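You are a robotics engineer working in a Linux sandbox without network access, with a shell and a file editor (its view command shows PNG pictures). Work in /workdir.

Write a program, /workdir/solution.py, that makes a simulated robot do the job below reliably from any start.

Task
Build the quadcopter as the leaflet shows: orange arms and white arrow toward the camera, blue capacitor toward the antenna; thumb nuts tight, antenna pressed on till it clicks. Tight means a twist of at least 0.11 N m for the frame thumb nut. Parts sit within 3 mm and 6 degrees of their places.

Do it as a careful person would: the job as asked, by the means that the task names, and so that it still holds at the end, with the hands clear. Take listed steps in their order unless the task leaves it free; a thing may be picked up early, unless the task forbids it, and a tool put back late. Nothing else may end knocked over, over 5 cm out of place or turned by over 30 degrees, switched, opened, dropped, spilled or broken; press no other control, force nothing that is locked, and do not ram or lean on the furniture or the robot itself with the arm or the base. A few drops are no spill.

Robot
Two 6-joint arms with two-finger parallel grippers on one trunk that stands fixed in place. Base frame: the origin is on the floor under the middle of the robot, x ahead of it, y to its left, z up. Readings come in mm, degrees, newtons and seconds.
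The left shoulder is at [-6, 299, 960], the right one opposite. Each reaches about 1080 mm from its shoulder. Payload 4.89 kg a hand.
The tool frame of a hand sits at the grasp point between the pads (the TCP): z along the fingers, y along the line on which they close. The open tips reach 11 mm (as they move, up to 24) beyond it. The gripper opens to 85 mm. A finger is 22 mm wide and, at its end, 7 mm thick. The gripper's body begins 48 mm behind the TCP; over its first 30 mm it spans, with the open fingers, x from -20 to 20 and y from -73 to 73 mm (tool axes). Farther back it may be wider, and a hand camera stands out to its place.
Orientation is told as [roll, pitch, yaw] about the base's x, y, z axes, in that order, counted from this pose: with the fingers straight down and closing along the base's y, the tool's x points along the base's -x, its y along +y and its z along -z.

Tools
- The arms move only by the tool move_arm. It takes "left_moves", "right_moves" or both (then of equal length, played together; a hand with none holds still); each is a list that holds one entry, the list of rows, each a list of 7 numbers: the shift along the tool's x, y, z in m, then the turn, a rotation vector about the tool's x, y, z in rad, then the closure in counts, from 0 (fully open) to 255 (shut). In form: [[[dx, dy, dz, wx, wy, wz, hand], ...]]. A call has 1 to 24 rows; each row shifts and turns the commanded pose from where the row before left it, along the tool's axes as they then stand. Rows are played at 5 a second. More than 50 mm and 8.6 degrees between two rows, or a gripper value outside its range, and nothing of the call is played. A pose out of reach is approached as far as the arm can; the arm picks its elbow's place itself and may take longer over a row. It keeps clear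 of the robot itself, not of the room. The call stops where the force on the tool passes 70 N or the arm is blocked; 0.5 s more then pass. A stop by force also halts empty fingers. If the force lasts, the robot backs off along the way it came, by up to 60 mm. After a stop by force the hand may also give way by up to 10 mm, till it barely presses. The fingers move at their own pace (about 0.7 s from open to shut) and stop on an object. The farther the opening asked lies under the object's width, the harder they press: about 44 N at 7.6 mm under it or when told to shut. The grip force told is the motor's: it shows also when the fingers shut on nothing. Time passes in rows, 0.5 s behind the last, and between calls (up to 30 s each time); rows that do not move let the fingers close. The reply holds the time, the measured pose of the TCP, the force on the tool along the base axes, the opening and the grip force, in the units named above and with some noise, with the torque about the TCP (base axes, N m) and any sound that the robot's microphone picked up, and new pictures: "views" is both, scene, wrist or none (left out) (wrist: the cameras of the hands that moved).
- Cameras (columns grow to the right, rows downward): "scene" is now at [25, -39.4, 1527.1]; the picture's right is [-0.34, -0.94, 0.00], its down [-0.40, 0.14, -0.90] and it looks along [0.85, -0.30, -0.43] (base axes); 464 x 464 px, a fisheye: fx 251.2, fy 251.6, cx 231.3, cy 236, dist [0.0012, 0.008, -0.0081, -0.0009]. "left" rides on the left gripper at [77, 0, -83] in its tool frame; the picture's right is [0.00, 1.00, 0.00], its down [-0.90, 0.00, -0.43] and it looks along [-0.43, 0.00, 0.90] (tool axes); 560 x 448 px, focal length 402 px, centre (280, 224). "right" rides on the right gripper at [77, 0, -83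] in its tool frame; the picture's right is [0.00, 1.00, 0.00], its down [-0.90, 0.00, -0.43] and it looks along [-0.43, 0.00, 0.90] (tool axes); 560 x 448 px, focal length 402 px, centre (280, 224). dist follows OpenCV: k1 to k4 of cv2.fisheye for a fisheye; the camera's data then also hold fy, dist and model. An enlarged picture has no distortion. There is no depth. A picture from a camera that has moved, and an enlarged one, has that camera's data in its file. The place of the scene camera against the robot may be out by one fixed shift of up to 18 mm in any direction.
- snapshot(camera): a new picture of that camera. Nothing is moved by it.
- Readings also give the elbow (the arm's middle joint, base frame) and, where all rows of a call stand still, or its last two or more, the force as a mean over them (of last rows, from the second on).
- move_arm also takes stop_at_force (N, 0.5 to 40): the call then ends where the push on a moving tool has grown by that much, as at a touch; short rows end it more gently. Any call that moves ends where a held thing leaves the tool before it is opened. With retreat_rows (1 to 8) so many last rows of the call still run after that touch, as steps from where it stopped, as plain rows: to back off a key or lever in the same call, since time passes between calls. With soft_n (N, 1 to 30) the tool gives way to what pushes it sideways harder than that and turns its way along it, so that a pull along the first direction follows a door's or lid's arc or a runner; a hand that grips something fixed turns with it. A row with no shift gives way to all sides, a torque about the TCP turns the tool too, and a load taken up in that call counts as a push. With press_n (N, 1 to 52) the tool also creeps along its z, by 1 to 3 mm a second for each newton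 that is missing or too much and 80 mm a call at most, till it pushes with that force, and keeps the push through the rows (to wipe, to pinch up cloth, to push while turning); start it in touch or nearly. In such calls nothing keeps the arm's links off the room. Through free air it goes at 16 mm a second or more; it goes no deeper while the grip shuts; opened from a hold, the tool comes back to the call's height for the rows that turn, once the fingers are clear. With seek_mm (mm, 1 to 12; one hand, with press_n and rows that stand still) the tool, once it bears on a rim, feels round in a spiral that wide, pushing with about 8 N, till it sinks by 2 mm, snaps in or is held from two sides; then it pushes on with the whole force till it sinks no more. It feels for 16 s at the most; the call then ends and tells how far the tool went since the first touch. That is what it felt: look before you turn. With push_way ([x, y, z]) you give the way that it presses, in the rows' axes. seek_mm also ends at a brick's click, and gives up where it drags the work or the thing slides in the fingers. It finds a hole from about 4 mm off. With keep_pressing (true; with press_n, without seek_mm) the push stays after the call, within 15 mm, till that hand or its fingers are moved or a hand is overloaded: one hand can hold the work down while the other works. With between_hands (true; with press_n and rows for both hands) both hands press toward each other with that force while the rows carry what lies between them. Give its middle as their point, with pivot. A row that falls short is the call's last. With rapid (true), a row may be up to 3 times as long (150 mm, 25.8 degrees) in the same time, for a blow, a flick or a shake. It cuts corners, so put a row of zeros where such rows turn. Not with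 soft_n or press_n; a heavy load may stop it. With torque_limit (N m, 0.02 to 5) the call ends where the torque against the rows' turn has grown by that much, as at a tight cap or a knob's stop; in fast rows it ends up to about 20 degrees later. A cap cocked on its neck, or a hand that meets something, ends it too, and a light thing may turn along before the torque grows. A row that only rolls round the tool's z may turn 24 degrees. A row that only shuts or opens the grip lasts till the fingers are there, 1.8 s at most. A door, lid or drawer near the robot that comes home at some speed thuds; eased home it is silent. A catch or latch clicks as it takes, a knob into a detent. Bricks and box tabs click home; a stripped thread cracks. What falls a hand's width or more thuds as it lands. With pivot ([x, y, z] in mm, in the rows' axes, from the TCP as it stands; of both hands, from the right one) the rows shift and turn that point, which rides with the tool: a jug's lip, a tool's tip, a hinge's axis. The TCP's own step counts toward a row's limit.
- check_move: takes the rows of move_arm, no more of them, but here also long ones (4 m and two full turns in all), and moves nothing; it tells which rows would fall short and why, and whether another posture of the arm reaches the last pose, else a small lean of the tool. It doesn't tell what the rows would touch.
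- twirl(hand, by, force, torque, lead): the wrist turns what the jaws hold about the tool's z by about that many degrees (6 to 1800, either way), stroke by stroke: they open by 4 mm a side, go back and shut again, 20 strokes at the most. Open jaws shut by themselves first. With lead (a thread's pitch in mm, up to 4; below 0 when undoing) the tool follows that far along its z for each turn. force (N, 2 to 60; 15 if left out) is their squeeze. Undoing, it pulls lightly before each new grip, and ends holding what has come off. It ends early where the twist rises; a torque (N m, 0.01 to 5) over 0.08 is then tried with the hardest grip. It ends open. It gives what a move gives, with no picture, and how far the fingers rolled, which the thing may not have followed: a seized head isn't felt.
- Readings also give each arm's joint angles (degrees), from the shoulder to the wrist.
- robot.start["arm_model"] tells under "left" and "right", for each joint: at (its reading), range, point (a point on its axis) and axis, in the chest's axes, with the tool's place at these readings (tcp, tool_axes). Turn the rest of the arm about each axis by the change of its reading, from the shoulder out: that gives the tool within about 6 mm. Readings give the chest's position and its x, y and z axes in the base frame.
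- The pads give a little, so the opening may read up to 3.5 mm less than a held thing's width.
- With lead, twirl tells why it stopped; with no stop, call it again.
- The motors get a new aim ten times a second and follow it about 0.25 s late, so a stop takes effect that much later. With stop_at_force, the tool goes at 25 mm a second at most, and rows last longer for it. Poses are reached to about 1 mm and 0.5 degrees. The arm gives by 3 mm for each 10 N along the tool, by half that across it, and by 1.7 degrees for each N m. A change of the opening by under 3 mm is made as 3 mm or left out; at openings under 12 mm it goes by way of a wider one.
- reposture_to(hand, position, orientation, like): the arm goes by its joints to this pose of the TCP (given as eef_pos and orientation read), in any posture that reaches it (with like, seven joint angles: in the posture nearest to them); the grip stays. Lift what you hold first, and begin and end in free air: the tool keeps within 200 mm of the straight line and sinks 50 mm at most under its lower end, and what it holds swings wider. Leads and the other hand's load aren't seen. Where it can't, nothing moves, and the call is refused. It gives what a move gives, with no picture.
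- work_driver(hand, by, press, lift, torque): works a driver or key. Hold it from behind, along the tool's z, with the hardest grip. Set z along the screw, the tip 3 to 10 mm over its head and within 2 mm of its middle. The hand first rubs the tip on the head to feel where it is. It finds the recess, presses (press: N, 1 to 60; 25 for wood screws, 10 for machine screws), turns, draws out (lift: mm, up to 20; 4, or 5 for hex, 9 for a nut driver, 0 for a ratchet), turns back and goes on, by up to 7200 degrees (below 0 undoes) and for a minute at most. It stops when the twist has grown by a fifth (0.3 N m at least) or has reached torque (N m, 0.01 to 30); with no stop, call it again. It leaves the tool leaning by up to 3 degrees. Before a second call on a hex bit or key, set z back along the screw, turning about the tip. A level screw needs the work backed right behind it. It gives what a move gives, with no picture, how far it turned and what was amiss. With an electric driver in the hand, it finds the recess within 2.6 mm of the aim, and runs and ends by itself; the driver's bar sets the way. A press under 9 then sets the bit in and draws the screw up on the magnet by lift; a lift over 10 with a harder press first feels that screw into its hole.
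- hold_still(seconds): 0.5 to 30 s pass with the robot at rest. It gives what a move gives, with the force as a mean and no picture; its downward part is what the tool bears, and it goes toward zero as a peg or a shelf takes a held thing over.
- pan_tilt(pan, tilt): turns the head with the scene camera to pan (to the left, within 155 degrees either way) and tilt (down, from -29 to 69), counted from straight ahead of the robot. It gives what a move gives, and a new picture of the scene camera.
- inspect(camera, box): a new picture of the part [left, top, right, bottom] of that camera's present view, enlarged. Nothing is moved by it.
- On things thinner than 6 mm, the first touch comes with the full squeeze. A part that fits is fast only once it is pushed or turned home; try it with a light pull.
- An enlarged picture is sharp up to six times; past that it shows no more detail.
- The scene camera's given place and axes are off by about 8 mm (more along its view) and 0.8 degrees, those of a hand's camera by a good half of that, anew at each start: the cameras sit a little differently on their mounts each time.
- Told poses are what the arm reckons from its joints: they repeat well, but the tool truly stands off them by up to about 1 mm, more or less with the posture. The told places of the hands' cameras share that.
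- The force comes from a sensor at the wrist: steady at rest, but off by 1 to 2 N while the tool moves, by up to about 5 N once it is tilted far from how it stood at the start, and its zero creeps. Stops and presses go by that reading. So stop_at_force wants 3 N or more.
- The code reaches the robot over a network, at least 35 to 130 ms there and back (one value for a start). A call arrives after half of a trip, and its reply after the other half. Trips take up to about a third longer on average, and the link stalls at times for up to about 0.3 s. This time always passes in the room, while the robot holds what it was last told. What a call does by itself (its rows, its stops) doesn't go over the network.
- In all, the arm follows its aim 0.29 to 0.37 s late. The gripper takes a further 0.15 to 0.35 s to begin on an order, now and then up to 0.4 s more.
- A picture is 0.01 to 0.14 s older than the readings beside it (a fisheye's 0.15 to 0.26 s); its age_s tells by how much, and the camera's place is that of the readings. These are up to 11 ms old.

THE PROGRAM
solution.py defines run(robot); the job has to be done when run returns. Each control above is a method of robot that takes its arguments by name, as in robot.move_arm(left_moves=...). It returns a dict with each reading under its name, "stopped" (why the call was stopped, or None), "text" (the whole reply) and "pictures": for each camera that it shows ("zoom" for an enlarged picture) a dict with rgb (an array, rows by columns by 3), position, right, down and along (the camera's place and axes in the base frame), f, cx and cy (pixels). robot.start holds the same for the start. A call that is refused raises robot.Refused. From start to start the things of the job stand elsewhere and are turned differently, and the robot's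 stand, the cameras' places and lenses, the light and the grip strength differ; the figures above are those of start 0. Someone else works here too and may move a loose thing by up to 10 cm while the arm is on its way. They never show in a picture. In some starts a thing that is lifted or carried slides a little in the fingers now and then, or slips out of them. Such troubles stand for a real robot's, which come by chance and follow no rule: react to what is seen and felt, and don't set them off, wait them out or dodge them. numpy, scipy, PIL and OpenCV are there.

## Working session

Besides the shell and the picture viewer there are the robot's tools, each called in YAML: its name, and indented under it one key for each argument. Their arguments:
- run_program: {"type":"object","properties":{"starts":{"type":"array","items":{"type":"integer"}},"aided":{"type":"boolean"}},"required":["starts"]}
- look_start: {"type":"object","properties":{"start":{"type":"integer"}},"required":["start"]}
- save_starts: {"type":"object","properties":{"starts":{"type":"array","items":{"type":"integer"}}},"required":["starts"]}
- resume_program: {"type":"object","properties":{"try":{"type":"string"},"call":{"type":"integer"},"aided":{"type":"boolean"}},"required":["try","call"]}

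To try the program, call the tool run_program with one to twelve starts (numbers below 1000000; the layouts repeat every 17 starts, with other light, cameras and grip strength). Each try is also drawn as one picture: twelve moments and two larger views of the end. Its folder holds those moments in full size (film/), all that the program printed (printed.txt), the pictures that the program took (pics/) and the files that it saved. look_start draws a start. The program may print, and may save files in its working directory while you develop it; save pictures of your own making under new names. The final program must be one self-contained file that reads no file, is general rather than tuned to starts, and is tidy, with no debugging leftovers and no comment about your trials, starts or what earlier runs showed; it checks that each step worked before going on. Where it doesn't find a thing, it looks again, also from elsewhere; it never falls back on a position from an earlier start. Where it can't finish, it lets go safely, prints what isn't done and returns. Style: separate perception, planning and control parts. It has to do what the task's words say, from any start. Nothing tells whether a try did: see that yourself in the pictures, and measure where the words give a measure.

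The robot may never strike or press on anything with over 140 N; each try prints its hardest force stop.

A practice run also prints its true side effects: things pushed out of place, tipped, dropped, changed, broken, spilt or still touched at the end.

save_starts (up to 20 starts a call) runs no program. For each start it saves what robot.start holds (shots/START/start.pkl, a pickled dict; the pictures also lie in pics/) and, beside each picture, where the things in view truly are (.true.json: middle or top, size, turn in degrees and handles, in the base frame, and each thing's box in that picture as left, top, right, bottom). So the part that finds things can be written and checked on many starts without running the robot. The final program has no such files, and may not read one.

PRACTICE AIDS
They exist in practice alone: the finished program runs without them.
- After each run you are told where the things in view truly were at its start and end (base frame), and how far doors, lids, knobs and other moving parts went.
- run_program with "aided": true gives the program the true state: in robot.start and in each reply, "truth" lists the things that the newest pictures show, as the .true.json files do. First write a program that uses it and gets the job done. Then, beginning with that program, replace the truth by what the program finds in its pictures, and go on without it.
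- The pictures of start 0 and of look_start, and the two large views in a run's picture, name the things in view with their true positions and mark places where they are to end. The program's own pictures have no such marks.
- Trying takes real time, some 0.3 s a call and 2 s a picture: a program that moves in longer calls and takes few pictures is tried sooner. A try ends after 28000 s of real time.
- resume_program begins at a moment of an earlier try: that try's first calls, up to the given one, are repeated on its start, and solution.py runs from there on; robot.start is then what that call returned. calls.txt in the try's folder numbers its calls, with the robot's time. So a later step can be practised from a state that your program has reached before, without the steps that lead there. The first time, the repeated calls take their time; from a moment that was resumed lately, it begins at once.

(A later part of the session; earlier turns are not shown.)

```bash
cd /workdir; cat src/d_bench.py src/ce_fixtures.py src/e_kinematics.py
```

```text
@dataclass(eq=False)
class Part(Body):
    """A part of the kit. Its seat is its pose on the bottom plate, once it has been fitted."""
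    seat: np.ndarray = None
    setbacks: int = 0

    @property
    def kind(self):
        return self.shape


MOTOR_ARMS = (ORANGE_ARM, TEAL_ARM)
GOOD_FIT, FAIR_FIT, ROUGH_FIT = 0.75, 0.5, 0.35     # supports


class Bench:
    """What is known of the things on the bench."""

    def __init__(self):
        self.outline = None     # of the mat, as lines that have it on their negative side
        self.fixtures = []      # the trays and the leaflet
        self.loose = []
        self.held = []
        self.fitted = []
        self.site = None        # the pose of the drone's bottom plate
        self.drone_shape = None

    def drone(self):
        return Body(self.drone_shape, self.site)

    def bodies(self, but=()):
        return ([self.drone()] if self.fitted else []) + [b for b in self.fixtures + self.loose if b not in but]

    def of_kind(self, *kinds):
        return [part for part in self.loose if part.kind in kinds]

    def missing(self):
        return KIT - Counter(part.kind for part in self.loose + self.held + self.fitted)

    def add_to_drone(self, part, seat):
        """From now on the part is seen as one with the bottom plate. Arms have too much play to steer by."""
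        pieces = self.drone_shape.pieces if self.fitted else []
        self.drone_shape = Shape(pieces + [piece.moved(seat, part.kind not in MOTOR_ARMS) for piece in part.pieces])
        self.loose.remove(part)
        self.fitted.append(part)
        part.seat = seat

    def floor(self, points):
        """The height of the mat, or of a tray's floor, under the points."""
        heights = np.full(np.shape(points)[:-1], TABLE_Z)
        for tray in (body for body in self.fixtures if body.shape is not LEAFLET):
            local = (np.asarray(points)[..., :2] - tray.pose[:2, 3]) @ tray.pose[:2, :2]
            heights = np.where((np.abs(local) < tray.shape.high[:2]).all(-1), TABLE_Z + TRAY_FLOOR, heights)
        return heights

    # ---- Finding things by their colours ----

    def map_out(self, views):
        """Starts afresh from views of the whole bench, with the mat, the trays and the leaflet."""
        mosaic = Mosaic(views)
        trays = [mosaic.tray(ARM_TRAY, 1), mosaic.tray(PLATE_TRAY, -1)]
        self.outline, self.fixtures, self.loose = mosaic.outline(), [*trays, mosaic.leaflet(trays)], []
        for tray in trays:
            fit = fit_body(tray, views, belief((4, 4, 0.1), (0.05, 0.05, 2)), (6, 3, 1.5))
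            log("   tray", fmt(tray.pose), fmt(fit.pose), fit.support)  #dev
            tray.pose = fit.pose

    def sight(self, view):
        """A sight of the view in which the leaflet and the things in the hands are left out."""
        sight = Sight(view, self.outline)
        for body in self.held + [body for body in self.fixtures if body.shape is LEAFLET]:
            sight.blank_out(body)
        return sight

    def locate(self, sight, kind, pixel):
        """The best match for a part of this kind that shows its key colour at about this pixel."""
        found = []
        for rest in kind.rests:
            key = place(rest, kind.key.centre)
            floor = self.floor(sight.view.on_plane(pixel, TABLE_Z + key[2])) + kind.perch
            spot = shift(*sight.view.on_plane(pixel, floor + key[2]))
            span = 360 // len(kind.turns) if lean(rest) % 180 < 45 else 360
            step = 12 if span > 90 else 0
            poses = [spot @ turn("z", angle) @ shift(*-key) @ rest for angle in range(0, span, step or span)]
            found.append(sight.best_match(kind, poses, np.clip(kind.key.radius, 8, 45), step))
        return max(found, key=lambda match: match.merit * (1 if lean(match.pose) > 45 else 1.25))

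    def discover(self, sights, kinds, known):
        """Finds parts of these kinds in what is not yet explained, the clearest first, as far as the kit has them."""
        found, tried = [], {}
        while True:
            wanted = KIT - Counter(part.kind for part in known + found)
            options = {}
            for sight, kind in itertools.product(sights, (kind for kind in kinds if wanted[kind])):
                for patch in sight.patches(kind):
                    if (sight, kind, patch) not in tried:
                        tried[sight, kind, patch] = self.locate(sight, kind, np.array(patch))
                        m = tried[sight, kind, patch]  #dev
                        log("   cand", sights.index(sight), kind.name, fmt(m.pose), "g", m.gain, "a", m.agreement, "b", m.bare, "k", m.key, "s", m.in_sight, m.merit) if DEV.get('v') else 0  #dev
                    if tried[sight, kind, patch].convincing:
                        options[sight, kind, patch] = tried[sight, kind, patch]
            if not options:
                return found
            sight, kind, _ = best = max(options, key=lambda option: options[option].merit)
            part = Part(kind, options[best].pose)
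            tried[best] = sight.match(part)
            if tried[best].merit > 0.9 * options[best].merit and tried[best].convincing:
                found.append(part)
                for other in (other for other in sights if other.view.faces(part)):
                    other.claim(part.at(other.match(part, 0 if other is sight else 10).pose))
                tried[best] = Match(part.pose)

    def track_drone(self, sights):
        """Looks for the drone all round its site if it is no longer there."""
        match, sight = max(((sight.match(self.drone(), 5), sight) for sight in sights), key=lambda m: m[0].in_sight)
        if match.in_sight > 0.5 and not match.present:
            poses = [spun(self.site, self.drone_shape.centre, angle) for angle in range(0, 360, 10)]
            match = sight.best_match(self.drone_shape, poses, 120, 10)
            log("   drone tracked", fmt(self.site), fmt(match.pose), match)  #dev
            if match.in_sight > 0.5 and match.present:
                self.site = match.pose

    def review(self, views, kinds=tuple(KIT)):
        """Brings the loose parts in line with some views: keeps those that they confirm, drops those that are
        gone and adds new ones of these kinds."""
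        sights = [self.sight(view) for view in views]
        if self.fitted:
            self.track_drone(sights)
            for sight in sights:
                sight.blank_out(self.drone())
        confirmed, doubtful = self.confirm(sights)
        known = self.fitted + self.held + confirmed
        new = self.discover(sights, [kind for kind in kinds if kind in MOTOR_ARMS], known)
        new += self.discover(sights, [kind for kind in kinds if kind not in MOTOR_ARMS], known + new)
        for part, other in itertools.product(list(new), doubtful):
            if part in new and part.kind is other.kind and np.linalg.norm(part.centre - other.centre) < part.kind.radius:
                new[new.index(part)], other.pose = other, part.kind.turned_like(part.pose, other.pose)
        self.loose = [part for part in self.loose if part not in new] + new
        for part in new:
            fit = self.measure(part, [view for view in views if view.faces(part)])
            log("   new", part.kind.name, fmt(part.pose), fmt(fit.pose), fit.support, fit.length)  #dev
            part.pose = fit.pose if fit.support > ROUGH_FIT else part.pose

    def confirm(self, sights):
        """Drops the loose parts whose places are bare; gives those that are there and those that are in doubt."""
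        confirmed, doubtful = [], []
        for part in list(self.loose):
            seen = {sight: sight.match(part, 4) for sight in sights if sight.view.faces(part)}
            best = max(seen.values(), key=lambda match: match.in_sight, default=Match(part.pose))
            if best.in_sight > 0.3 and not best.present:
                log("   doubtful", part.kind.name, fmt(part.pose), best.in_sight, best.agreement, best.bare)  #dev
                if best.bare > 0.45 * best.in_sight:
                    self.loose.remove(part)
                else:
                    doubtful.append(part)
                continue
            if best.in_sight > 0.3:
                confirmed.append(part)
            if best.in_sight > 0.8 and distance(best.pose, part.pose) > 2:
                part.pose = best.pose
            for sight, match in seen.items():
                sight.claim(part.at(match.pose))
        return confirmed, doubtful

    # ---- Measuring things by their edges ----

    def resting(self, part):
        """The part as it would rest on the floor under it, and how firmly to believe in that pose."""
        kind = part.kind
        ups = np.array([(rest @ spin)[2, :3] for rest in kind.rests for spin in kind.turns]) @ part.pose[:3, :3].T
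        frame = pose(part.centre, aligning(ups[ups[:, 2].argmax()], UP)) @ shift(*-part.centre) @ part.pose
        foot = place(frame, kind.foot or kind.centre)
        firmness = belief((8, 8, 0.2), (0.1, 2 if kind.foot else 0.1, 5), turn("z", heading(frame)), foot - frame[:3, 3])
        return part.at(raised(frame, self.floor(foot) - place(frame, kind.vertices)[:, 2].min())), firmness

    def measure(self, part, views, guess=None):
        """The fit of a loose part: resting on the floor, unless it fits clearly better in another way."""
        others, body = self.bodies(but=[part]), Part(part.kind, part.pose if guess is None else guess)
        firmness = belief(4, 5, lever=body.centre - body.pose[:3, 3])
        free = fit_body(body, views, firmness, (5, 3, 1.5, 0.8, 0.5), others)
        body, firmness = self.resting(Part(part.kind, free.pose))
        rests = fit_body(body, views, firmness, (2.5, 1.2, 0.6), others)
        log("     measure", part.kind.name, "free", fmt(free.pose), free.support, "rest", fmt(rests.pose), rests.support, rests.length)  #dev
        return free if free.support > rests.support + 0.08 else rests

    def identify(self, part, views):
        """Measures the part, and tries the best match of its colours too, in case it lies another way round."""
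        fits, sight = [self.measure(part, views)], self.sight(views[0])
        other = self.locate(sight, part.kind, views[0].project(place(part.pose, part.kind.key.centre))).pose
        other = part.kind.turned_like(other, fits[0].pose)
        if angle_between(other, fits[0].pose) > 12 or fits[0].support < GOOD_FIT:
            fits.append(self.measure(part, views, other))
        return max(fits, key=lambda fit: fit.support * fit.length)

    def measure_drone(self, view):
        """Measures where the drone stands; it is taken to be level."""
        for reaches in ((6, 3, 1.5), (2, 1, 0.5)):
            level = shift(*self.site[:2, 3], TABLE_Z) @ turn("z", heading(self.site))
            fit = fit_body(self.drone().at(level), [view], belief((4, 4, 0.15), (0.05, 0.05, 4)), reaches, self.held)
            self.site = fit.pose if fit.support > FAIR_FIT else self.site
        log(" drone", fmt(fit.pose), fit.support, fit.length)  #dev
        show("drone", [view], [self.drone().at(fit.pose)], self.held)  #dev
        if fit.support <= FAIR_FIT:
            raise Trouble("the drone is not where it was")

    def measure_held(self, part, view):
        """Measures a part in the fingers. If it has slid between them, it is looked for in their plane."""
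        tool, others = view.hand.pose, self.bodies()
        tilt = 0.2 if part.kind.round else 1.5
        fit = fit_body(part, [view], belief((0.7, 0.4, 0.4), (0.5, tilt, 0.5), tool), (1.5, 0.8, 0.5), others)
        log(" held", fmte(inverse(tool) @ fit.pose @ inverse(part.pose) @ tool), fit.support, fit.length)  #dev
        if fit.support < GOOD_FIT:
            pads = tool @ shift(z=15)
            firmness = belief((3, 0.4, 3), (0.5, 6, 0.5), tool, pads[:3, 3] - part.pose[:3, 3])
            slides = [pads @ shift(x, 0, z) @ turn("y", angle) @ inverse(pads)
                      for x, z, angle in itertools.product((-4, 0, 4), (0, 4), (-8, 0, 8))]
            slid = max((fit_body(part.at(slide @ part.pose), [view], firmness, (3, 1.5, 0.8, 0.5), others)
                        for slide in slides), key=lambda option: option.support)
            log("   slid?", fmte(inverse(pads) @ slid.pose @ inverse(part.pose) @ pads), slid.support, slid.length)  #dev
            fit = slid if slid.support > fit.support + 0.12 else fit
        show("held", [view], [part.at(fit.pose)], others)  #dev
        if fit.support < FAIR_FIT:
            raise Trouble(f"the {part.kind.name} does not sit in the fingers as it should")
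        part.pose = fit.pose

    def measure_together(self, part, view):
        """Measures the drone and the part above it in one view, so that the camera's errors cancel."""
        beliefs = [belief((0.7, 0.7, 0.15), (0.05, 0.05, 0.5)),
                   belief((0.5, 0.3, 0.3), (0.3, 0.1 if part.kind.round else 0.7, 0.3), view.hand.pose)]
        drone, held = fit_bodies([self.drone(), part], [view], beliefs, (1.5, 0.8, 0.5))
        log(" hover drone", fmte(inverse(self.site) @ drone.pose), drone.support, drone.length, "part", fmte(inverse(view.hand.pose) @ held.pose @ inverse(part.pose) @ view.hand.pose), held.support, held.length)  #dev
        show("hover", [view], [self.drone().at(drone.pose), part.at(held.pose)])  #dev
        self.site, part.pose = drone.pose, held.pose
        return min(drone.support, held.support)

    def is_seated(self, part, seat, view):
        """Whether the view shows the part all the way down on its pins."""
        self.measure_drone(view)
        firmness = belief((0.3, 0.3, 2), (0.7, 0.7, 1.5), self.site)
        fit = fit_body(part.at(self.site @ seat), [view], firmness, (2.5, 1.2, 0.6), [self.drone()])
        log(" seated", part.kind.name, fmte(inverse(self.site @ seat) @ fit.pose), fit.support, fit.length)  #dev
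        show("seated", [view], [part.at(fit.pose)], [self.drone()])  #dev
        part.pose = fit.pose
        return fit.support > FAIR_FIT and distance(fit.pose, self.site @ seat) < 2.5

    def out_of_place(self, views):
        """The parts on the outside of the drone that none of the views shows in their places."""
        sights = [self.sight(view) for view in views]
        parts = [part for part in self.fitted if part.kind in (*MOTOR_ARMS, TOP_PLATE, NUT, ANTENNA)]
        log(" final", [(p.kind.name, [round(float(s.match(p.at(self.site @ p.seat), 2).key), 2) for s in sights]) for p in parts])  #dev
        return [part for part in parts
                if not any(sight.match(part.at(self.site @ part.seat), 2).key > 0.4 for sight in sights)]

    def calibrate(self, part, views):
        """Fits the camera's mount so that all views agree on where a part rests. The last view is the new one."""
        match = self.sight(views[-1]).match(part, 20)
        if not match.present or len(views) > 1 and distance(match.pose, part.pose) > 12:
            raise Trouble(f"the {part.kind.name} is not where it was")
        if len(views) == 1:
            part.pose = match.pose
        body, firmness = self.resting(part)
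        fit = fit_bodies([body], views, [firmness], (6, 3, 1.5, 0.7), self.bodies(but=[part]), calibrate=True)[0]
        log("   calibrate", len(views), distance(match.pose, part.pose), fmt(fit.pose), fit.support, fmte(views[0].eye.error))  #dev
        part.pose = fit.pose
        return fit.support


class Mosaic:
    """The mat and the pale things on it as several views show them, on a plan of the bench."""

    CELL = 2.0

    def __init__(self, views):
        self.grid = np.moveaxis(np.mgrid[400:1400:self.CELL, -1100:600:self.CELL], 0, -1)
        points = np.dstack([self.grid, np.full(self.grid.shape[:2], TABLE_Z + 3)])
        total = 0
        for view in views:
            sight = Sight(view)
            layers = np.dstack([sight.chances["mat"], sight.chances["tray"] + sight.chances["white"],
                                np.ones_like(sight.clear)]) * sight.clear[..., None]
            total = total + cv2.remap(layers, np.float32(sight.project(points)), None, cv2.INTER_LINEAR)
        self.mat, self.pale = np.moveaxis(total[..., :2] / np.maximum(total[..., 2:], 0.5), -1, 0)

    def outline(self):
        """The mat's edge, as lines that have it on their negative side."""
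        green = ndimage.binary_opening(self.mat > 0.5, np.ones((7, 7)))
        corners = cv2.convexHull(np.float32(self.grid[green]))
        return ConvexHull(cv2.approxPolyDP(corners, 3, True)[:, 0]).equations

    def tray(self, kind, side):
        """The tray in the left (1) or right (-1) part of the bench: a pale oblong with the mat round it."""
        offsets = np.moveaxis(np.mgrid[-100:101, -100:101], 0, -1) * self.CELL
        middle = np.average(self.grid[..., 1], weights=self.mat)
        best = (0.0, None)
        for angle in np.arange(-30, 30, 1.5):
            depth = (kind.high[:2] - np.abs(offsets @ turn("z", angle)[:2, :2])).min(-1)
            stencil = np.float32(np.sign(depth) * (np.abs(depth) < 16))
            scores = cv2.filter2D(self.pale - self.mat, -1, stencil / np.abs(stencil).sum(), borderType=0)
            scores[side * (self.grid[..., 1] - middle) < 0] = 0
            if scores.max() > best[0]:
                best = scores.max(), shift(*self.grid.reshape(-1, 2)[scores.argmax()], TABLE_Z) @ turn("z", angle)
        if best[0] < 0.35:
            raise Trouble(f"the {kind.name} is not in sight")
        return Body(kind, best[1])

    def leaflet(self, trays):
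        """The leaflet, from the straight line along which its pale face rises from the mat."""
        foot = (np.roll(self.mat, 2, 0) > 0.5) & (self.mat < 0.5) & (np.roll(self.pale, -3, 0) > 0.5)
        points = self.grid[foot]
        for tray in trays:
            local = (points - tray.pose[:2, 3]) @ tray.pose[:2, :2]
            points = points[(np.abs(local) > tray.shape.high[:2] + 12).any(1)]
        best = (0, None)
        for angle in np.arange(-30, 30, 0.5) if len(points) else ():
            depths, across = (points @ turn("z", angle)[:2, :2]).T
            near = np.abs(depths - np.sort(depths)[::5, None]) < 4
            line = near[near.sum(1).argmax()]
            if line.sum() > best[0]:
                middle = np.percentile(across[line], (1, 99)).mean()
                best = line.sum(), turn("z", angle) @ shift(depths[line].mean(), middle, TABLE_Z)
                DEV['ends'] = np.ptp(np.percentile(across[line], (1, 99)))  #dev
        if best[0] < 60:
            raise Trouble("the leaflet is not in sight")
        log("   leaflet", fmt(best[1]), DEV['ends'])  #dev
        return Body(LEAFLET, best[1])


# ======================================================================================================
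# Planning
# ======================================================================================================

class Kinematics:
    """One arm as a chain of six joints, the last of which rolls the tool about its z axis."""

    ELBOW = 2
    SPAN = 920.0    # from the base to the wrist's centre, at most

    def __init__(self, model, chest):
        self.used = [i for i, (low, high) in enumerate(model["range"]) if high > low]
        self.rest = np.array(model["at"])[self.used]
        self.limits = np.array(model["range"])[self.used] + (4, -4)
        self.limits[self.ELBOW, 0] = 24
        self.points = place(chest, np.array(model["point"])[self.used])
        self.axes = unit(np.array(model["axis"])[self.used] @ chest[:3, :3].T)
        self.tool = chest @ pose(model["tcp"], np.array(model["tool_axes"]).T)
        self.base = self.points[0]
        self.wrist = place(inverse(self.tool), self.points[4:5]) * UP

    def chain(self, angles):
        """For rows of joint angles: the tool's poses, and each joint's point and axis."""
        frames, points, axes = np.tile(np.eye(4), (len(angles), 1, 1)), [], []
        for point, axis, change in zip(self.points, self.axes, np.radians(angles - self.rest).T):
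            points.append(frames[:, :3, :3] @ point + frames[:, :3, 3])
            axes.append(frames[:, :3, :3] @ axis)
            step = np.tile(np.eye(4), (len(angles), 1, 1))
            step[:, :3, :3] = from_vector(change[:, None] * axis)
            step[:, :3, 3] = point - step[:, :3, :3] @ point
            frames = frames @ step
        return frames @ self.tool, np.stack(points, 1), np.stack(axes, 1)

    def solve(self, targets):
        """The joint angles for each tool pose, and whether the arm reaches it with room to spare."""
        targets = np.asarray(targets).reshape(-1, 4, 4)
        angles = np.tile(self.rest, (len(targets), 1))
        for _ in range(14):
            tools, points, axes = self.chain(angles)
            along = tools[:, None, :3, 2]
            miss = np.c_[targets[:, :3, 3] - tools[:, :3, 3], 300 * (targets[:, :3, 2] - tools[:, :3, 2])]
            effect = np.concatenate([np.cross(axes, tools[:, None, :3, 3] - points), 300 * np.cross(axes, along)], 2)
            step = np.linalg.solve(effect @ effect.transpose(0, 2, 1) + 30 * np.eye(6), effect @ miss[..., None])
            step = np.degrees(step[..., 0])
            angles += step / np.maximum(np.abs(step).max(1, keepdims=True) / 25, 1)
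            angles[:, :5] = np.clip(angles[:, :5], *self.limits[:5].T)
        across = np.cross(tools[:, :3, 0], targets[:, :3, 0])
        roll = np.arctan2((across * axes[:, 5]).sum(1), (tools[:, :3, 0] * targets[:, :3, 0]).sum(1))
        angles[:, 5] = (angles[:, 5] + np.degrees(roll) + 180) % 360 - 180
        return angles, (np.linalg.norm(miss, axis=1) < 1) & (np.abs(angles[:, 5]) < self.limits[5, 1])

    def reaches(self, targets):
        return self.solve(targets)[1]

    def may_reach(self, targets):
        """A quick test that lets through all that the arm reaches: is the wrist near enough?"""
        return np.linalg.norm(place_all(targets, self.wrist)[:, 0] - self.base, axis=1) < self.SPAN

    def route(self, start, goal):
        """Poses along the straight line from start to goal, turning the way that the joints allow."""
        first, last = self.solve([start, goal])[0]
        shares = np.linspace(0, 1, int(np.abs(last - first).max() / 30) + 2)[1:-1, None]
        rotations = self.chain(first + shares * (last - first))[0][:, :3, :3] if len(shares) else []
        positions = start[:3, 3] + shares * (goal[:3, 3] - start[:3, 3])
        return [pose(position, rotation) for position, rotation in zip(positions, rotations)] + [goal]
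```

```bash
cd /workdir; cat src/c_vision.py src/cc_finding.py
```

```text
# ======================================================================================================
# Perception
# ======================================================================================================

# How the surfaces look once the camera's colour cast is taken out; the first shade is the usual one.
SHADES = {
    "mat": [(78, 118, 97), (42, 68, 55)],
    "tray": [(178, 170, 150), (110, 104, 90)],
    "black": [(46, 46, 45), (26, 25, 24), (68, 68, 67)],
    "grey": [(135, 137, 138)],
    "white": [(232, 234, 228)],
    "steel": [(190, 190, 186), (150, 152, 148)],
    "orange": [(215, 115, 57), (145, 80, 44)],
    "teal": [(50, 145, 146), (48, 112, 113)],
    "red": [(165, 42, 35), (125, 32, 24), (82, 36, 28), (205, 55, 45), (135, 62, 52)],
    "crimson": [(168, 54, 72), (108, 42, 52), (215, 75, 100)],
    "gold": [(170, 132, 42), (120, 95, 42), (235, 205, 92), (245, 240, 180)],
    "yellow": [(190, 158, 62)],
    "purple": [(113, 78, 162), (80, 55, 120)],
    "blue": [(56, 75, 124), (53, 62, 92), (108, 118, 160)],
    "green": [(52, 91, 63)],
}
ALIKE = [{"gold", "yellow"}, {"mat", "green"}, {"white", "steel", "grey"}]
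COLOUR_AXES = np.array([[1 / 3, 1 / 3, 1 / 3], [1, -1, 0], [0.5, 0.5, -1]]) * [[0.6], [1], [1]]


def tone(rgb):
    """Brightness and two colour opponents; their differences do not depend on exposure or colour cast."""
    return np.log(np.asarray(rgb, np.float32) + 12) @ COLOUR_AXES.T.astype(np.float32)


def colour_step(inside, outside):
    """The direction in which the tone changes on passing from the outside colour (the mat, if there is none) to
    the inside one. Brightness counts for little, since shadows and gloss change it too."""
    if "bore" in (inside, outside):
        return np.array([-1.0 if inside == "bore" else 1.0, 0, 0])
    return unit((tone(SHADES[inside][0]) - tone(SHADES[outside or "mat"][0])) * (0.15, 1, 1))


PICTURE = np.array([560.0, 448.0])
FOCAL = 401.5
CAMERA_TILT = 25.5
CAMERA_MOUNT = shift(76.7, 0, -82.9) @ turn("y", -CAMERA_TILT) @ turn("z", 90)


@dataclass
class Eye:
    """What has been learnt about a hand's camera: how it sits on its mount, and its colour cast."""
    error: np.ndarray = field(default_factory=lambda: np.eye(4))
    gains: np.ndarray = field(default_factory=lambda: np.ones(3))


class View:
    """A picture, the place of the camera that took it, and the hand as it stood in the way."""

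    def __init__(self, picture, eye, hand):
        left, _, right = np.linalg.svd(np.stack([picture[k] for k in ("right", "down", "along")], 1))
        self.told = pose(picture["position"], left @ right)
        self.eye = eye
        self.error = np.eye(4)      # of the arm in this posture
        self.focal = float(picture["f"])
        self.centre = np.array([picture["cx"], picture["cy"]]) - 0.5
        self.raw = picture["rgb"]
        self.size = np.array(self.raw.shape[1::-1])
        self.hand = hand

    @cached_property
    def rgb(self):
        return cv2.GaussianBlur(self.raw.astype(np.float32) * np.float32(self.eye.gains), (0, 0), 0.7)

    @property
    def pose(self):
        return self.told @ self.eye.error @ self.error

    def project(self, points):
        local = place(inverse(self.pose), points)
        return self.centre + self.focal * local[..., :2] / np.maximum(local[..., 2:], 1.0)

    def rays(self, pixels):
        local = np.concatenate([(pixels - self.centre) / self.focal, np.ones(pixels.shape[:-1] + (1,))], -1)
        return unit(local) @ self.pose[:3, :3].T

    def on_plane(self, pixels, z):
        rays = self.rays(pixels)
        return self.pose[:3, 3] + rays * (z - self.pose[2, 3]) / np.minimum(rays[..., 2:], -1e-3)

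    def holds(self, pixels, border=0):
        return ((pixels >= border) & (pixels <= self.size - 1 - border)).all(-1)

    def faces(self, body):
        """Whether any of the body lies within the picture."""
        return bool(self.holds(self.project(place(body.pose, body.shape.rough_skin))).any())

    def cast(self, pixels, bodies):
        """For each pixel: the range of what is met first, and its piece (None where nothing is)."""
        rays = self.rays(pixels)
        nearest, met = np.full(len(rays), np.inf), np.full(len(rays), None, object)
        for body in bodies:
            origin, local = place(inverse(body.pose), self.pose[:3, 3]), rays @ body.pose[:3, :3]
            if not body.crossed_by(origin, local):
                continue
            for piece in body.pieces:
                reach = piece.entry(origin, local)
                closer = reach < nearest
                nearest[closer], met[closer] = reach[closer], piece
        return nearest, met

    def hand_mask(self, margin):
        mask = np.zeros(self.rgb.shape[:2], np.uint8)
        for piece in self.hand.pieces:
            corners = np.clip(self.project(place(self.hand.pose, piece.vertices)), -2e4, 2e4)
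            cv2.fillConvexPoly(mask, cv2.convexHull(corners.astype(np.int32)), 1)
        return cv2.dilate(mask, np.ones((2 * margin + 1,) * 2, np.uint8)) > 0


@dataclass
class Contour:
    """Points of a body's colour edges as one view should show them."""
    points: np.ndarray      # in the body's frame
    normals: np.ndarray     # in the picture, pointing out of the piece
    steps: np.ndarray       # the change of tone to expect
    weights: np.ndarray


def rims(piece, frame, view):
    """The closed lines that may show as edges: each with the sense of its outward normal, and whether it is
    the crease between a plate's lit top and its darker side."""
    pixels = view.project(place(frame, piece.vertices)).astype(np.float32)
    yield piece.vertices[cv2.convexHull(pixels, returnPoints=False).ravel()], 1, False
    if piece.holes:
        yield piece.vertices[piece.vertices[:, 2] == piece.high[2]], 1, True
    for hole in piece.holes:
        yield at_height(hole, piece.low[2]), -1, False
        yield at_height(hole, piece.high[2]), -1, False
        yield at_height(hole, piece.high[2]), -1, True


def expected_contour(view, body, others=(), spacing=5.0):
    """Walks round each piece and keeps the stretches that are in plain sight and part two colours."""
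    points, normals, owners, creases = [], [], [], []
    for piece in (piece for piece in body.pieces if piece.traced):
        for line, sense, crease in rims(piece, body.pose, view):
            line = np.vstack([line, line[:1]])
            pixels = view.project(place(body.pose, line))
            sides = np.diff(pixels, axis=0)
            run = np.r_[0, np.cumsum(np.linalg.norm(sides, axis=1) + 1e-9)]
            count = int(np.clip(run[-1] / spacing, 8, 1500))
            marks = (np.arange(count) + 0.5) * run[-1] / count
            side = np.searchsorted(run, marks) - 1
            share = (marks - run[side]) / (run[side + 1] - run[side])
            area = (pixels[:-1, 0] * sides[:, 1] - pixels[:-1, 1] * sides[:, 0]).sum()
            points.append(line[side] + share[:, None] * (line[side + 1] - line[side]))
            normals.append(unit(sides[side, ::-1] * (1, -1)) * np.sign(area) * sense)
            owners += [piece] * count
            creases += [crease] * count
    pixels = view.project(place(body.pose, np.vstack(points)))
    shown = view.holds(pixels, 4)
    points, normals, pixels = np.vstack(points)[shown], np.vstack(normals)[shown], pixels[shown]
    owners, creases = np.array(owners, object)[shown], np.array(creases)[shown]
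    ranges = np.linalg.norm(place(body.pose, points) - view.pose[:3, 3], axis=1)
    probes = np.vstack([pixels + step * normals for step in (-0.6, 0.6, -2.5, 2.5)])
    reach, met = (a.reshape(4, -1) for a in view.cast(probes, [body, view.hand, *others]))
    keep, steps = [], []
    for i, piece in enumerate(owners):
        inside, outside, deep_inside, far_outside = (None if m is None else m.colour for m in met[:, i])
        plain = met[0, i] is piece and deep_inside == inside and reach[1, i] > ranges[i] - 0.5
        if plain and creases[i] and met[3, i] is piece:
            keep.append(i)
            steps.append((inside, "bore"))
        elif plain and not creases[i] and not {outside, far_outside} & {inside, "metal", "hand"}:
            keep.append(i)
            steps.append((inside, outside))
    table = {pair: colour_step(*pair) for pair in set(steps)}
    weights = np.minimum(spacing * ranges[keep] / view.focal / 3.0, 1.0)
    return Contour(points[keep], normals[keep], np.array([table[pair] for pair in steps]).reshape(-1, 3), weights)


def find_edges(view, frame, contour, reach):
    """Looks along each normal for the expected change of tone; gives the pixels and which were found."""
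    world = place(frame, contour.points)
    pixels = view.project(world)
    scale = view.focal / np.linalg.norm(world - view.pose[:3, 3], axis=1)
    limit = np.maximum(reach * scale, 2.0)
    span = int(min(limit.max(), 70)) + 4
    offsets = np.arange(-span, span + 1)
    profile = 0
    for aside in (-1.5, 0, 1.5):
        middle = pixels + aside * contour.normals[:, ::-1] * (1, -1)
        grid = (middle[:, None] + offsets[:, None] * contour.normals[:, None]).astype(np.float32)
        profile = profile + cv2.remap(view.rgb, grid, None, cv2.INTER_LINEAR, borderMode=cv2.BORDER_REPLICATE) / 3
    along = np.einsum("nkc,nc->nk", tone(profile), contour.steps)
    contrast = along[:, :-4] - along[:, 4:]
    slope = np.linalg.norm(profile[:, 2:] - profile[:, :-2], axis=2)
    before, here, after, offsets = slope[:, :-2], slope[:, 1:-1], slope[:, 2:], offsets[2:-2]
    valid = (here >= before) & (here > after) & (contrast > 0.07) & (np.abs(offsets) <= limit[:, None])
    merit = valid * np.minimum(contrast, 0.4) * np.exp(-0.7 * (offsets / limit[:, None]) ** 2)
    best = (np.arange(len(merit)), merit.argmax(1))
    bend = np.minimum(before[best] - 2 * here[best] + after[best], -1e-6)
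    offset = offsets[best[1]] + np.clip(0.5 * (before[best] - after[best]) / bend, -0.5, 0.5)
    return pixels + offset[:, None] * contour.normals, merit[best] > 0, np.minimum(contrast[best] / 0.25, 1.0)


def edge_terms(view, frame, contour, targets):
    """Edge misses in mm, how they change with a shift and turn of the body and of the camera, and mm per pixel."""
    world = place(frame, contour.points)
    local = (world - view.pose[:3, 3]) @ view.pose[:3, :3]
    pixel_size = local[:, 2] / view.focal
    misses = ((view.project(world) - targets) * contour.normals).sum(1) * pixel_size
    in_camera = np.c_[contour.normals, -(contour.normals * local[:, :2]).sum(1) / local[:, 2]]
    in_world = in_camera @ view.pose[:3, :3].T
    by_body = np.c_[in_world, np.cross(world - frame[:3, 3], in_world)]
    return misses, by_body, -np.c_[in_camera, np.cross(local, in_camera)], pixel_size


def belief(shifts, turns, axes=np.eye(3), lever=(0, 0, 0)):
    """How firmly a pose is held to its guess, from the doubt in mm along and in degrees about these axes.
    The shifts are those of the point that lies at lever from the pose's origin."""
    frame = np.block([[np.eye(3), np.zeros((3, 3))], [np.cross(np.eye(3), lever), np.eye(3)]])
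    frame = frame @ np.kron(np.eye(2), axes[:3, :3])
    return frame @ np.diag(np.r_[np.broadcast_to(shifts, 3), np.radians(np.broadcast_to(turns, 3))] ** -2.0) @ frame.T


MOUNT_BELIEF = belief((3, 3, 7), 0.5)
POSTURE_BELIEF = belief(0.3, 0.07)
SWELL = 0.4     # pixels


def departure(frame, guess):
    return np.r_[frame[:3, 3] - guess[:3, 3], to_vector(frame[:3, :3] @ guess[:3, :3].T)]


@dataclass
class Fit:
    pose: np.ndarray
    support: float      # the share of the expected edges that lie where they should
    length: float       # how much edge that is, in mm


def fit_bodies(bodies, views, beliefs, reaches, others=(), calibrate=False):
    """Moves the bodies till their edges match the views. Blur and bevels make things look a little fatter or
    thinner, so each body's swell is fitted as well. With calibrate, so are the errors of the camera's mount and
    of the arm in each view."""
    guesses, frames, swells = [body.pose for body in bodies], [body.pose for body in bodies], np.zeros(len(bodies))
    cameras = [views[0].eye, *views] if calibrate else []
    beliefs = [*beliefs, MOUNT_BELIEF, *[POSTURE_BELIEF] * len(views)][:len(bodies) + len(cameras)]
    prior = block_diag(*beliefs, np.eye(len(bodies)) / SWELL ** 2)
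    for reach in reaches:
        matches = []
        for (v, view), (k, body) in itertools.product(enumerate(views), enumerate(bodies)):
            rest = [other.at(frame) for other, frame in zip(bodies, frames) if other is not body]
            contour = expected_contour(view, body.at(frames[k]), [*rest, *others], 5.0 if reach < 1.5 else 8.0)
            if len(contour.points):
                matches.append((v, k, contour, *find_edges(view, frames[k], contour, reach)))
        for narrowing in (0.6, 0.4, 0.3, 0.2, 0.2):
            drift = [*map(departure, frames, guesses), *(departure(camera.error, np.eye(4)) for camera in cameras)]
            normal, pull = prior.copy(), prior @ np.r_[np.ravel(drift), swells]
            agreed, expected = np.zeros(len(bodies)), np.full(len(bodies), 1e-6)
            for v, k, contour, targets, found, clarity in matches:
                misses, by_body, by_camera, pixel_size = edge_terms(views[v], frames[k], contour, targets)
                misses += swells[k] * pixel_size
                noise = np.hypot(0.12, 0.4 * pixel_size)
                weight = found * clarity * contour.weights / (1 + (misses / np.maximum(narrowing * reach, noise)) ** 2)
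                by_pose = np.zeros((len(misses), len(beliefs), 6))
                by_pose[:, k] = by_body
                if calibrate:
                    by_pose[:, len(bodies)] = by_pose[:, len(bodies) + 1 + v] = by_camera
                jacobian = np.c_[by_pose.reshape(len(misses), -1), np.outer(pixel_size, np.eye(len(bodies))[k])]
                normal += jacobian.T @ (jacobian * (weight / noise ** 2)[:, None])
                pull += jacobian.T @ (weight / noise ** 2 * misses)
                agreed[k] += contour.weights[found & (np.abs(misses) < 2.5 * noise)].sum()
                expected[k] += contour.weights.sum()
            step = -np.linalg.solve(normal, pull)
            steps, swells = step[:-len(bodies)].reshape(-1, 6), swells + step[-len(bodies):]
            frames = [pose(f[:3, 3] + s[:3], from_vector(s[3:]) @ f[:3, :3]) for f, s in zip(frames, steps)]
            for camera, s in zip(cameras, steps[len(bodies):]):
                camera.error = camera.error @ pose(s[:3], from_vector(s[3:]))
    DEV['swell'] = swells  #dev
    return [Fit(f, a / e, 3 * a) for f, a, e in zip(frames, agreed, expected)]


def fit_body(body, views, firmness, reaches, others=()):
    return fit_bodies([body], views, [firmness], reaches, others)[0]


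COLOURS = [*SHADES, "metal", "bore"]
REDDISH = ("red", "crimson", "orange")          # in the shade, one may pass for another
BLANK, UNTOLD = 255, COLOURS.index("green")     # in a sketch: nothing, and what cannot be told from the mat


def colour_chances(rgb):
    """For each colour and pixel, the chance that the pixel shows that colour."""
    tones = tone(rgb) / np.float32((0.17, 0.11, 0.13))
    weights = []
    for shades in SHADES.values():
        gaps = [((tones - centre) ** 2).sum(-1) for centre in tone(shades) / np.float32((0.17, 0.11, 0.13))]
        weights.append((1 + np.min(gaps, 0) / 4) ** -4)
    own = dict(zip(SHADES, weights / (np.sum(weights, 0) + 1e-3)))
    chances = {name: sum(own[n] for n in next((group for group in ALIKE if name in group), [name])) for name in own}
    return chances | dict.fromkeys(("metal", "bore"), 1 - chances["mat"] - chances["tray"])


def evenly_exposed(rgb):
    """The picture, brightened or darkened till the mat and the trays have their usual shades."""
    sample = rgb[::6, ::6]
    chances = colour_chances(sample)
    ratios = np.concatenate([sample[chances[name] > 0.8][:, 1] / SHADES[name][0][1] for name in ("mat", "tray")])
    return rgb / np.float32(np.percentile(ratios, 60)) if len(ratios) > 200 else rgb


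def colour_gains(pictures):
    """The factors that take a camera's colour cast out, from the green of the mat in its pictures."""
    rgb = np.vstack([picture[::4, ::4].reshape(-1, 3) for picture in pictures]).astype(float)
    green = (rgb[:, 1] > 1.15 * rgb[:, 0]) & (rgb[:, 1] > rgb[:, 2]) & (rgb[:, 1] > 50)
    if green.sum() < 200:
        raise Trouble("the bench's mat is not in sight")
    gains = SHADES["mat"][0] / np.median(rgb[green], 0)
    return gains / gains[1]


@dataclass
class Match:
    """How well a body explains a view, in shares of the body's area."""
    pose: np.ndarray
    area: float = 0.0       # in square mm
    in_sight: float = 0.0
    agreement: float = 0.0  # what has the body's colours
    bare: float = 0.0       # what shows the bare bench instead
    gain: float = 0.0       # the agreement that no known part accounts for, less what is bare
    key: float = 0.0        # the agreement within the pieces of its key colour

    @property
    def merit(self):
        return self.gain * self.area ** 0.75

    @property
    def present(self):
        return self.agreement - self.bare > 0.35 * self.in_sight

    @property
    def convincing(self):
        return self.in_sight > 0.5 and self.agreement - self.bare > 0.25 and self.gain > 0.15 and self.key > 0.3


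class Sight:
    """A view sorted into colours at about a pixel per mm, and how much of it the known things explain."""

    def __init__(self, view, outline=None):
        self.view = view
        middle = view.on_plane(view.size / 2, TABLE_Z)
        self.scale = float(np.clip(np.linalg.norm(middle - view.pose[:3, 3]) / view.focal / 0.7, 0.1, 1))
        rgb = cv2.resize(view.rgb, None, fx=self.scale, fy=self.scale, interpolation=cv2.INTER_AREA)
        self.chances = colour_chances(evenly_exposed(rgb))
        self.clear = cv2.resize(np.float32(~view.hand_mask(3)), rgb.shape[1::-1], interpolation=cv2.INTER_NEAREST)
        if outline is not None:
            pixels = np.stack(np.meshgrid(*map(np.arange, rgb.shape[1::-1])), -1)
            self.clear *= inset(outline, view.on_plane(self.to_view(pixels), TABLE_Z)) > 1
        self.bare = self.chances["mat"] + self.chances["tray"]
        self.open = self.clear.copy()      # what no known part explains
        self.found_patches = {}

    def to_view(self, pixels):
        return (pixels + 0.5) / self.scale - 0.5

    def project(self, points):
        return (self.view.project(points) + 0.5) * self.scale - 0.5

    def pixels_per_mm(self, point):
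        return self.scale * self.view.focal / np.linalg.norm(point - self.view.pose[:3, 3], axis=-1)

    def sketch(self, body):
        """The body's colours as the view should show them, and the pixel of that picture's top left corner."""
        world = body.vertices()
        pixels = np.clip(self.project(world), -300, np.array(self.clear.shape[::-1]) + 300)
        corner = np.floor(pixels.min(0)).astype(int)
        canvas = np.full((np.ceil(pixels.max(0)).astype(int) - corner + 1)[::-1], BLANK, np.uint8)
        points = np.int32((pixels - corner) * 8)
        starts = np.cumsum([0] + [len(piece.vertices) for piece in body.pieces])
        for k in np.argsort(np.maximum.reduceat(world[:, 2], starts[:-1]), kind="stable"):
            piece = body.pieces[k]
            rim = cv2.convexHull(points[starts[k]:starts[k + 1]])
            cv2.fillConvexPoly(canvas, rim, COLOURS.index(piece.colour), shift=3)
            for hole in piece.holes:
                if np.ptp(hole, axis=0).min() > 8:
                    rim = self.project(place(body.pose, at_height(hole, piece.high[2])))
                    cv2.fillConvexPoly(canvas, np.int32((rim - corner) * 8), BLANK, shift=3)
        return canvas, corner

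    def claim(self, body):
        """Counts the body as known."""
        self.found_patches = {}
        canvas, corner = self.sketch(body)
        canvas = cut_out(canvas, -corner, self.clear.shape, BLANK)
        for number in np.unique(canvas[canvas != BLANK]):
            area = cv2.dilate(np.uint8(canvas == number), np.ones((3, 3), np.uint8)) > 0
            colours = REDDISH if COLOURS[number] in REDDISH else [COLOURS[number]]
            self.open[area] *= np.clip(1 - 1.5 * sum(self.chances[colour][area] for colour in colours), 0, 1)

    def blank_out(self, body):
        canvas, corner = self.sketch(body)
        area = np.uint8(cut_out(canvas, -corner, self.clear.shape, BLANK) != BLANK)
        self.clear *= cv2.dilate(area, np.ones((7, 7), np.uint8)) == 0
        self.open *= self.clear

    def match(self, body, reach=0.0):
        """The best match for the body when it is shifted along the bench by up to reach."""
        canvas, corner = self.sketch(body)
        span = int(reach * self.pixels_per_mm(body.centre))
        corner, size = corner - span, np.add(canvas.shape, 2 * span)
        clear, unexplained, bare = (cut_out(image, corner, size) for image in (self.clear, self.open, self.bare))
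        stencils = {COLOURS[n]: np.float32(canvas == n) for n in np.unique(canvas) if n not in (BLANK, UNTOLD)}
        if not stencils:
            return Match(body.pose)
        chances = {name: cut_out(self.chances[name], corner, size) for name in stencils}
        gains = sum(cv2.matchTemplate(chances[name] * unexplained - bare * clear, stencil, cv2.TM_CCORR)
                    for name, stencil in stencils.items())
        row, column = np.unravel_index(np.argmax(gains), gains.shape)
        window = np.s_[row:row + canvas.shape[0], column:column + canvas.shape[1]]
        whole = sum(stencils.values())
        area, seen = whole.sum(), clear[window] * whole
        shares = {name: (chances[name][window] * stencil * seen).sum() for name, stencil in stencils.items()}
        key = getattr(body.shape, "key_colour", None)
        pixel = self.to_view(self.project(body.centre) + (column - span, row - span))
        moved = shift(*(self.view.on_plane(pixel, body.centre[2]) - body.centre)) @ body.pose
        return Match(moved, area / self.pixels_per_mm(body.centre) ** 2, seen.sum() / area, sum(shares.values()) / area,
                     (bare[window] * seen).sum() / area, gains[row, column] / area,
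                     shares[key] / stencils[key].sum() if key in shares else 0.0)

    def best_match(self, shape, poses, reach, step):
        """The best match near any of the poses, whose headings lie that step apart."""
        matches = sorted((self.match(Body(shape, frame), reach) for frame in poses), key=lambda match: -match.merit)[:4]
        while step > 2:
            step /= 2
            matches = [max(match, *(self.match(Body(shape, spun(match.pose, shape.centre, angle)), 3)
                                    for angle in (step, -step)), key=lambda match: match.merit) for match in matches]
        return max(matches, key=lambda match: match.merit)

    def patches(self, kind):
        """The pixels in the middles of the unexplained patches that have the kind's key colour."""
        colour = kind.key_colour
        if colour not in self.found_patches:
            mask = np.uint8(self.chances[colour] * self.open > 0.5)
            if colour == "black":
                mask = cv2.morphologyEx(mask, cv2.MORPH_OPEN, np.ones((5, 5), np.uint8))
            _, _, stats, middles = cv2.connectedComponentsWithStats(mask)
            middles = self.to_view(middles[1:])
            areas = stats[1:, cv2.CC_STAT_AREA] / self.pixels_per_mm(self.view.on_plane(middles, TABLE_Z)) ** 2
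            self.found_patches[colour] = middles, areas
        middles, areas = self.found_patches[colour]
        return [tuple(middle) for middle in middles[areas > 15 + 0.05 * np.prod((kind.key.high - kind.key.low)[:2])]]


def cut_out(image, corner, size, fill=0):
    """The part of the image with this top left corner (column, row) and size (rows, columns)."""
    result = np.full(size, fill, image.dtype)
    low, high = np.maximum(corner[::-1], 0), np.minimum(corner[::-1] + size, image.shape)
    if (high > low).all():
        (top, left), (bottom, right) = low - corner[::-1], high - corner[::-1]
        result[top:bottom, left:right] = image[low[0]:high[0], low[1]:high[1]]
    return result


def inset(outline, points):
    """How far the points lie inside an outline, given as lines that have it on their negative side."""
    return -(np.asarray(points)[..., :2] @ outline[:, :2].T + outline[:, 2]).max(-1)
```

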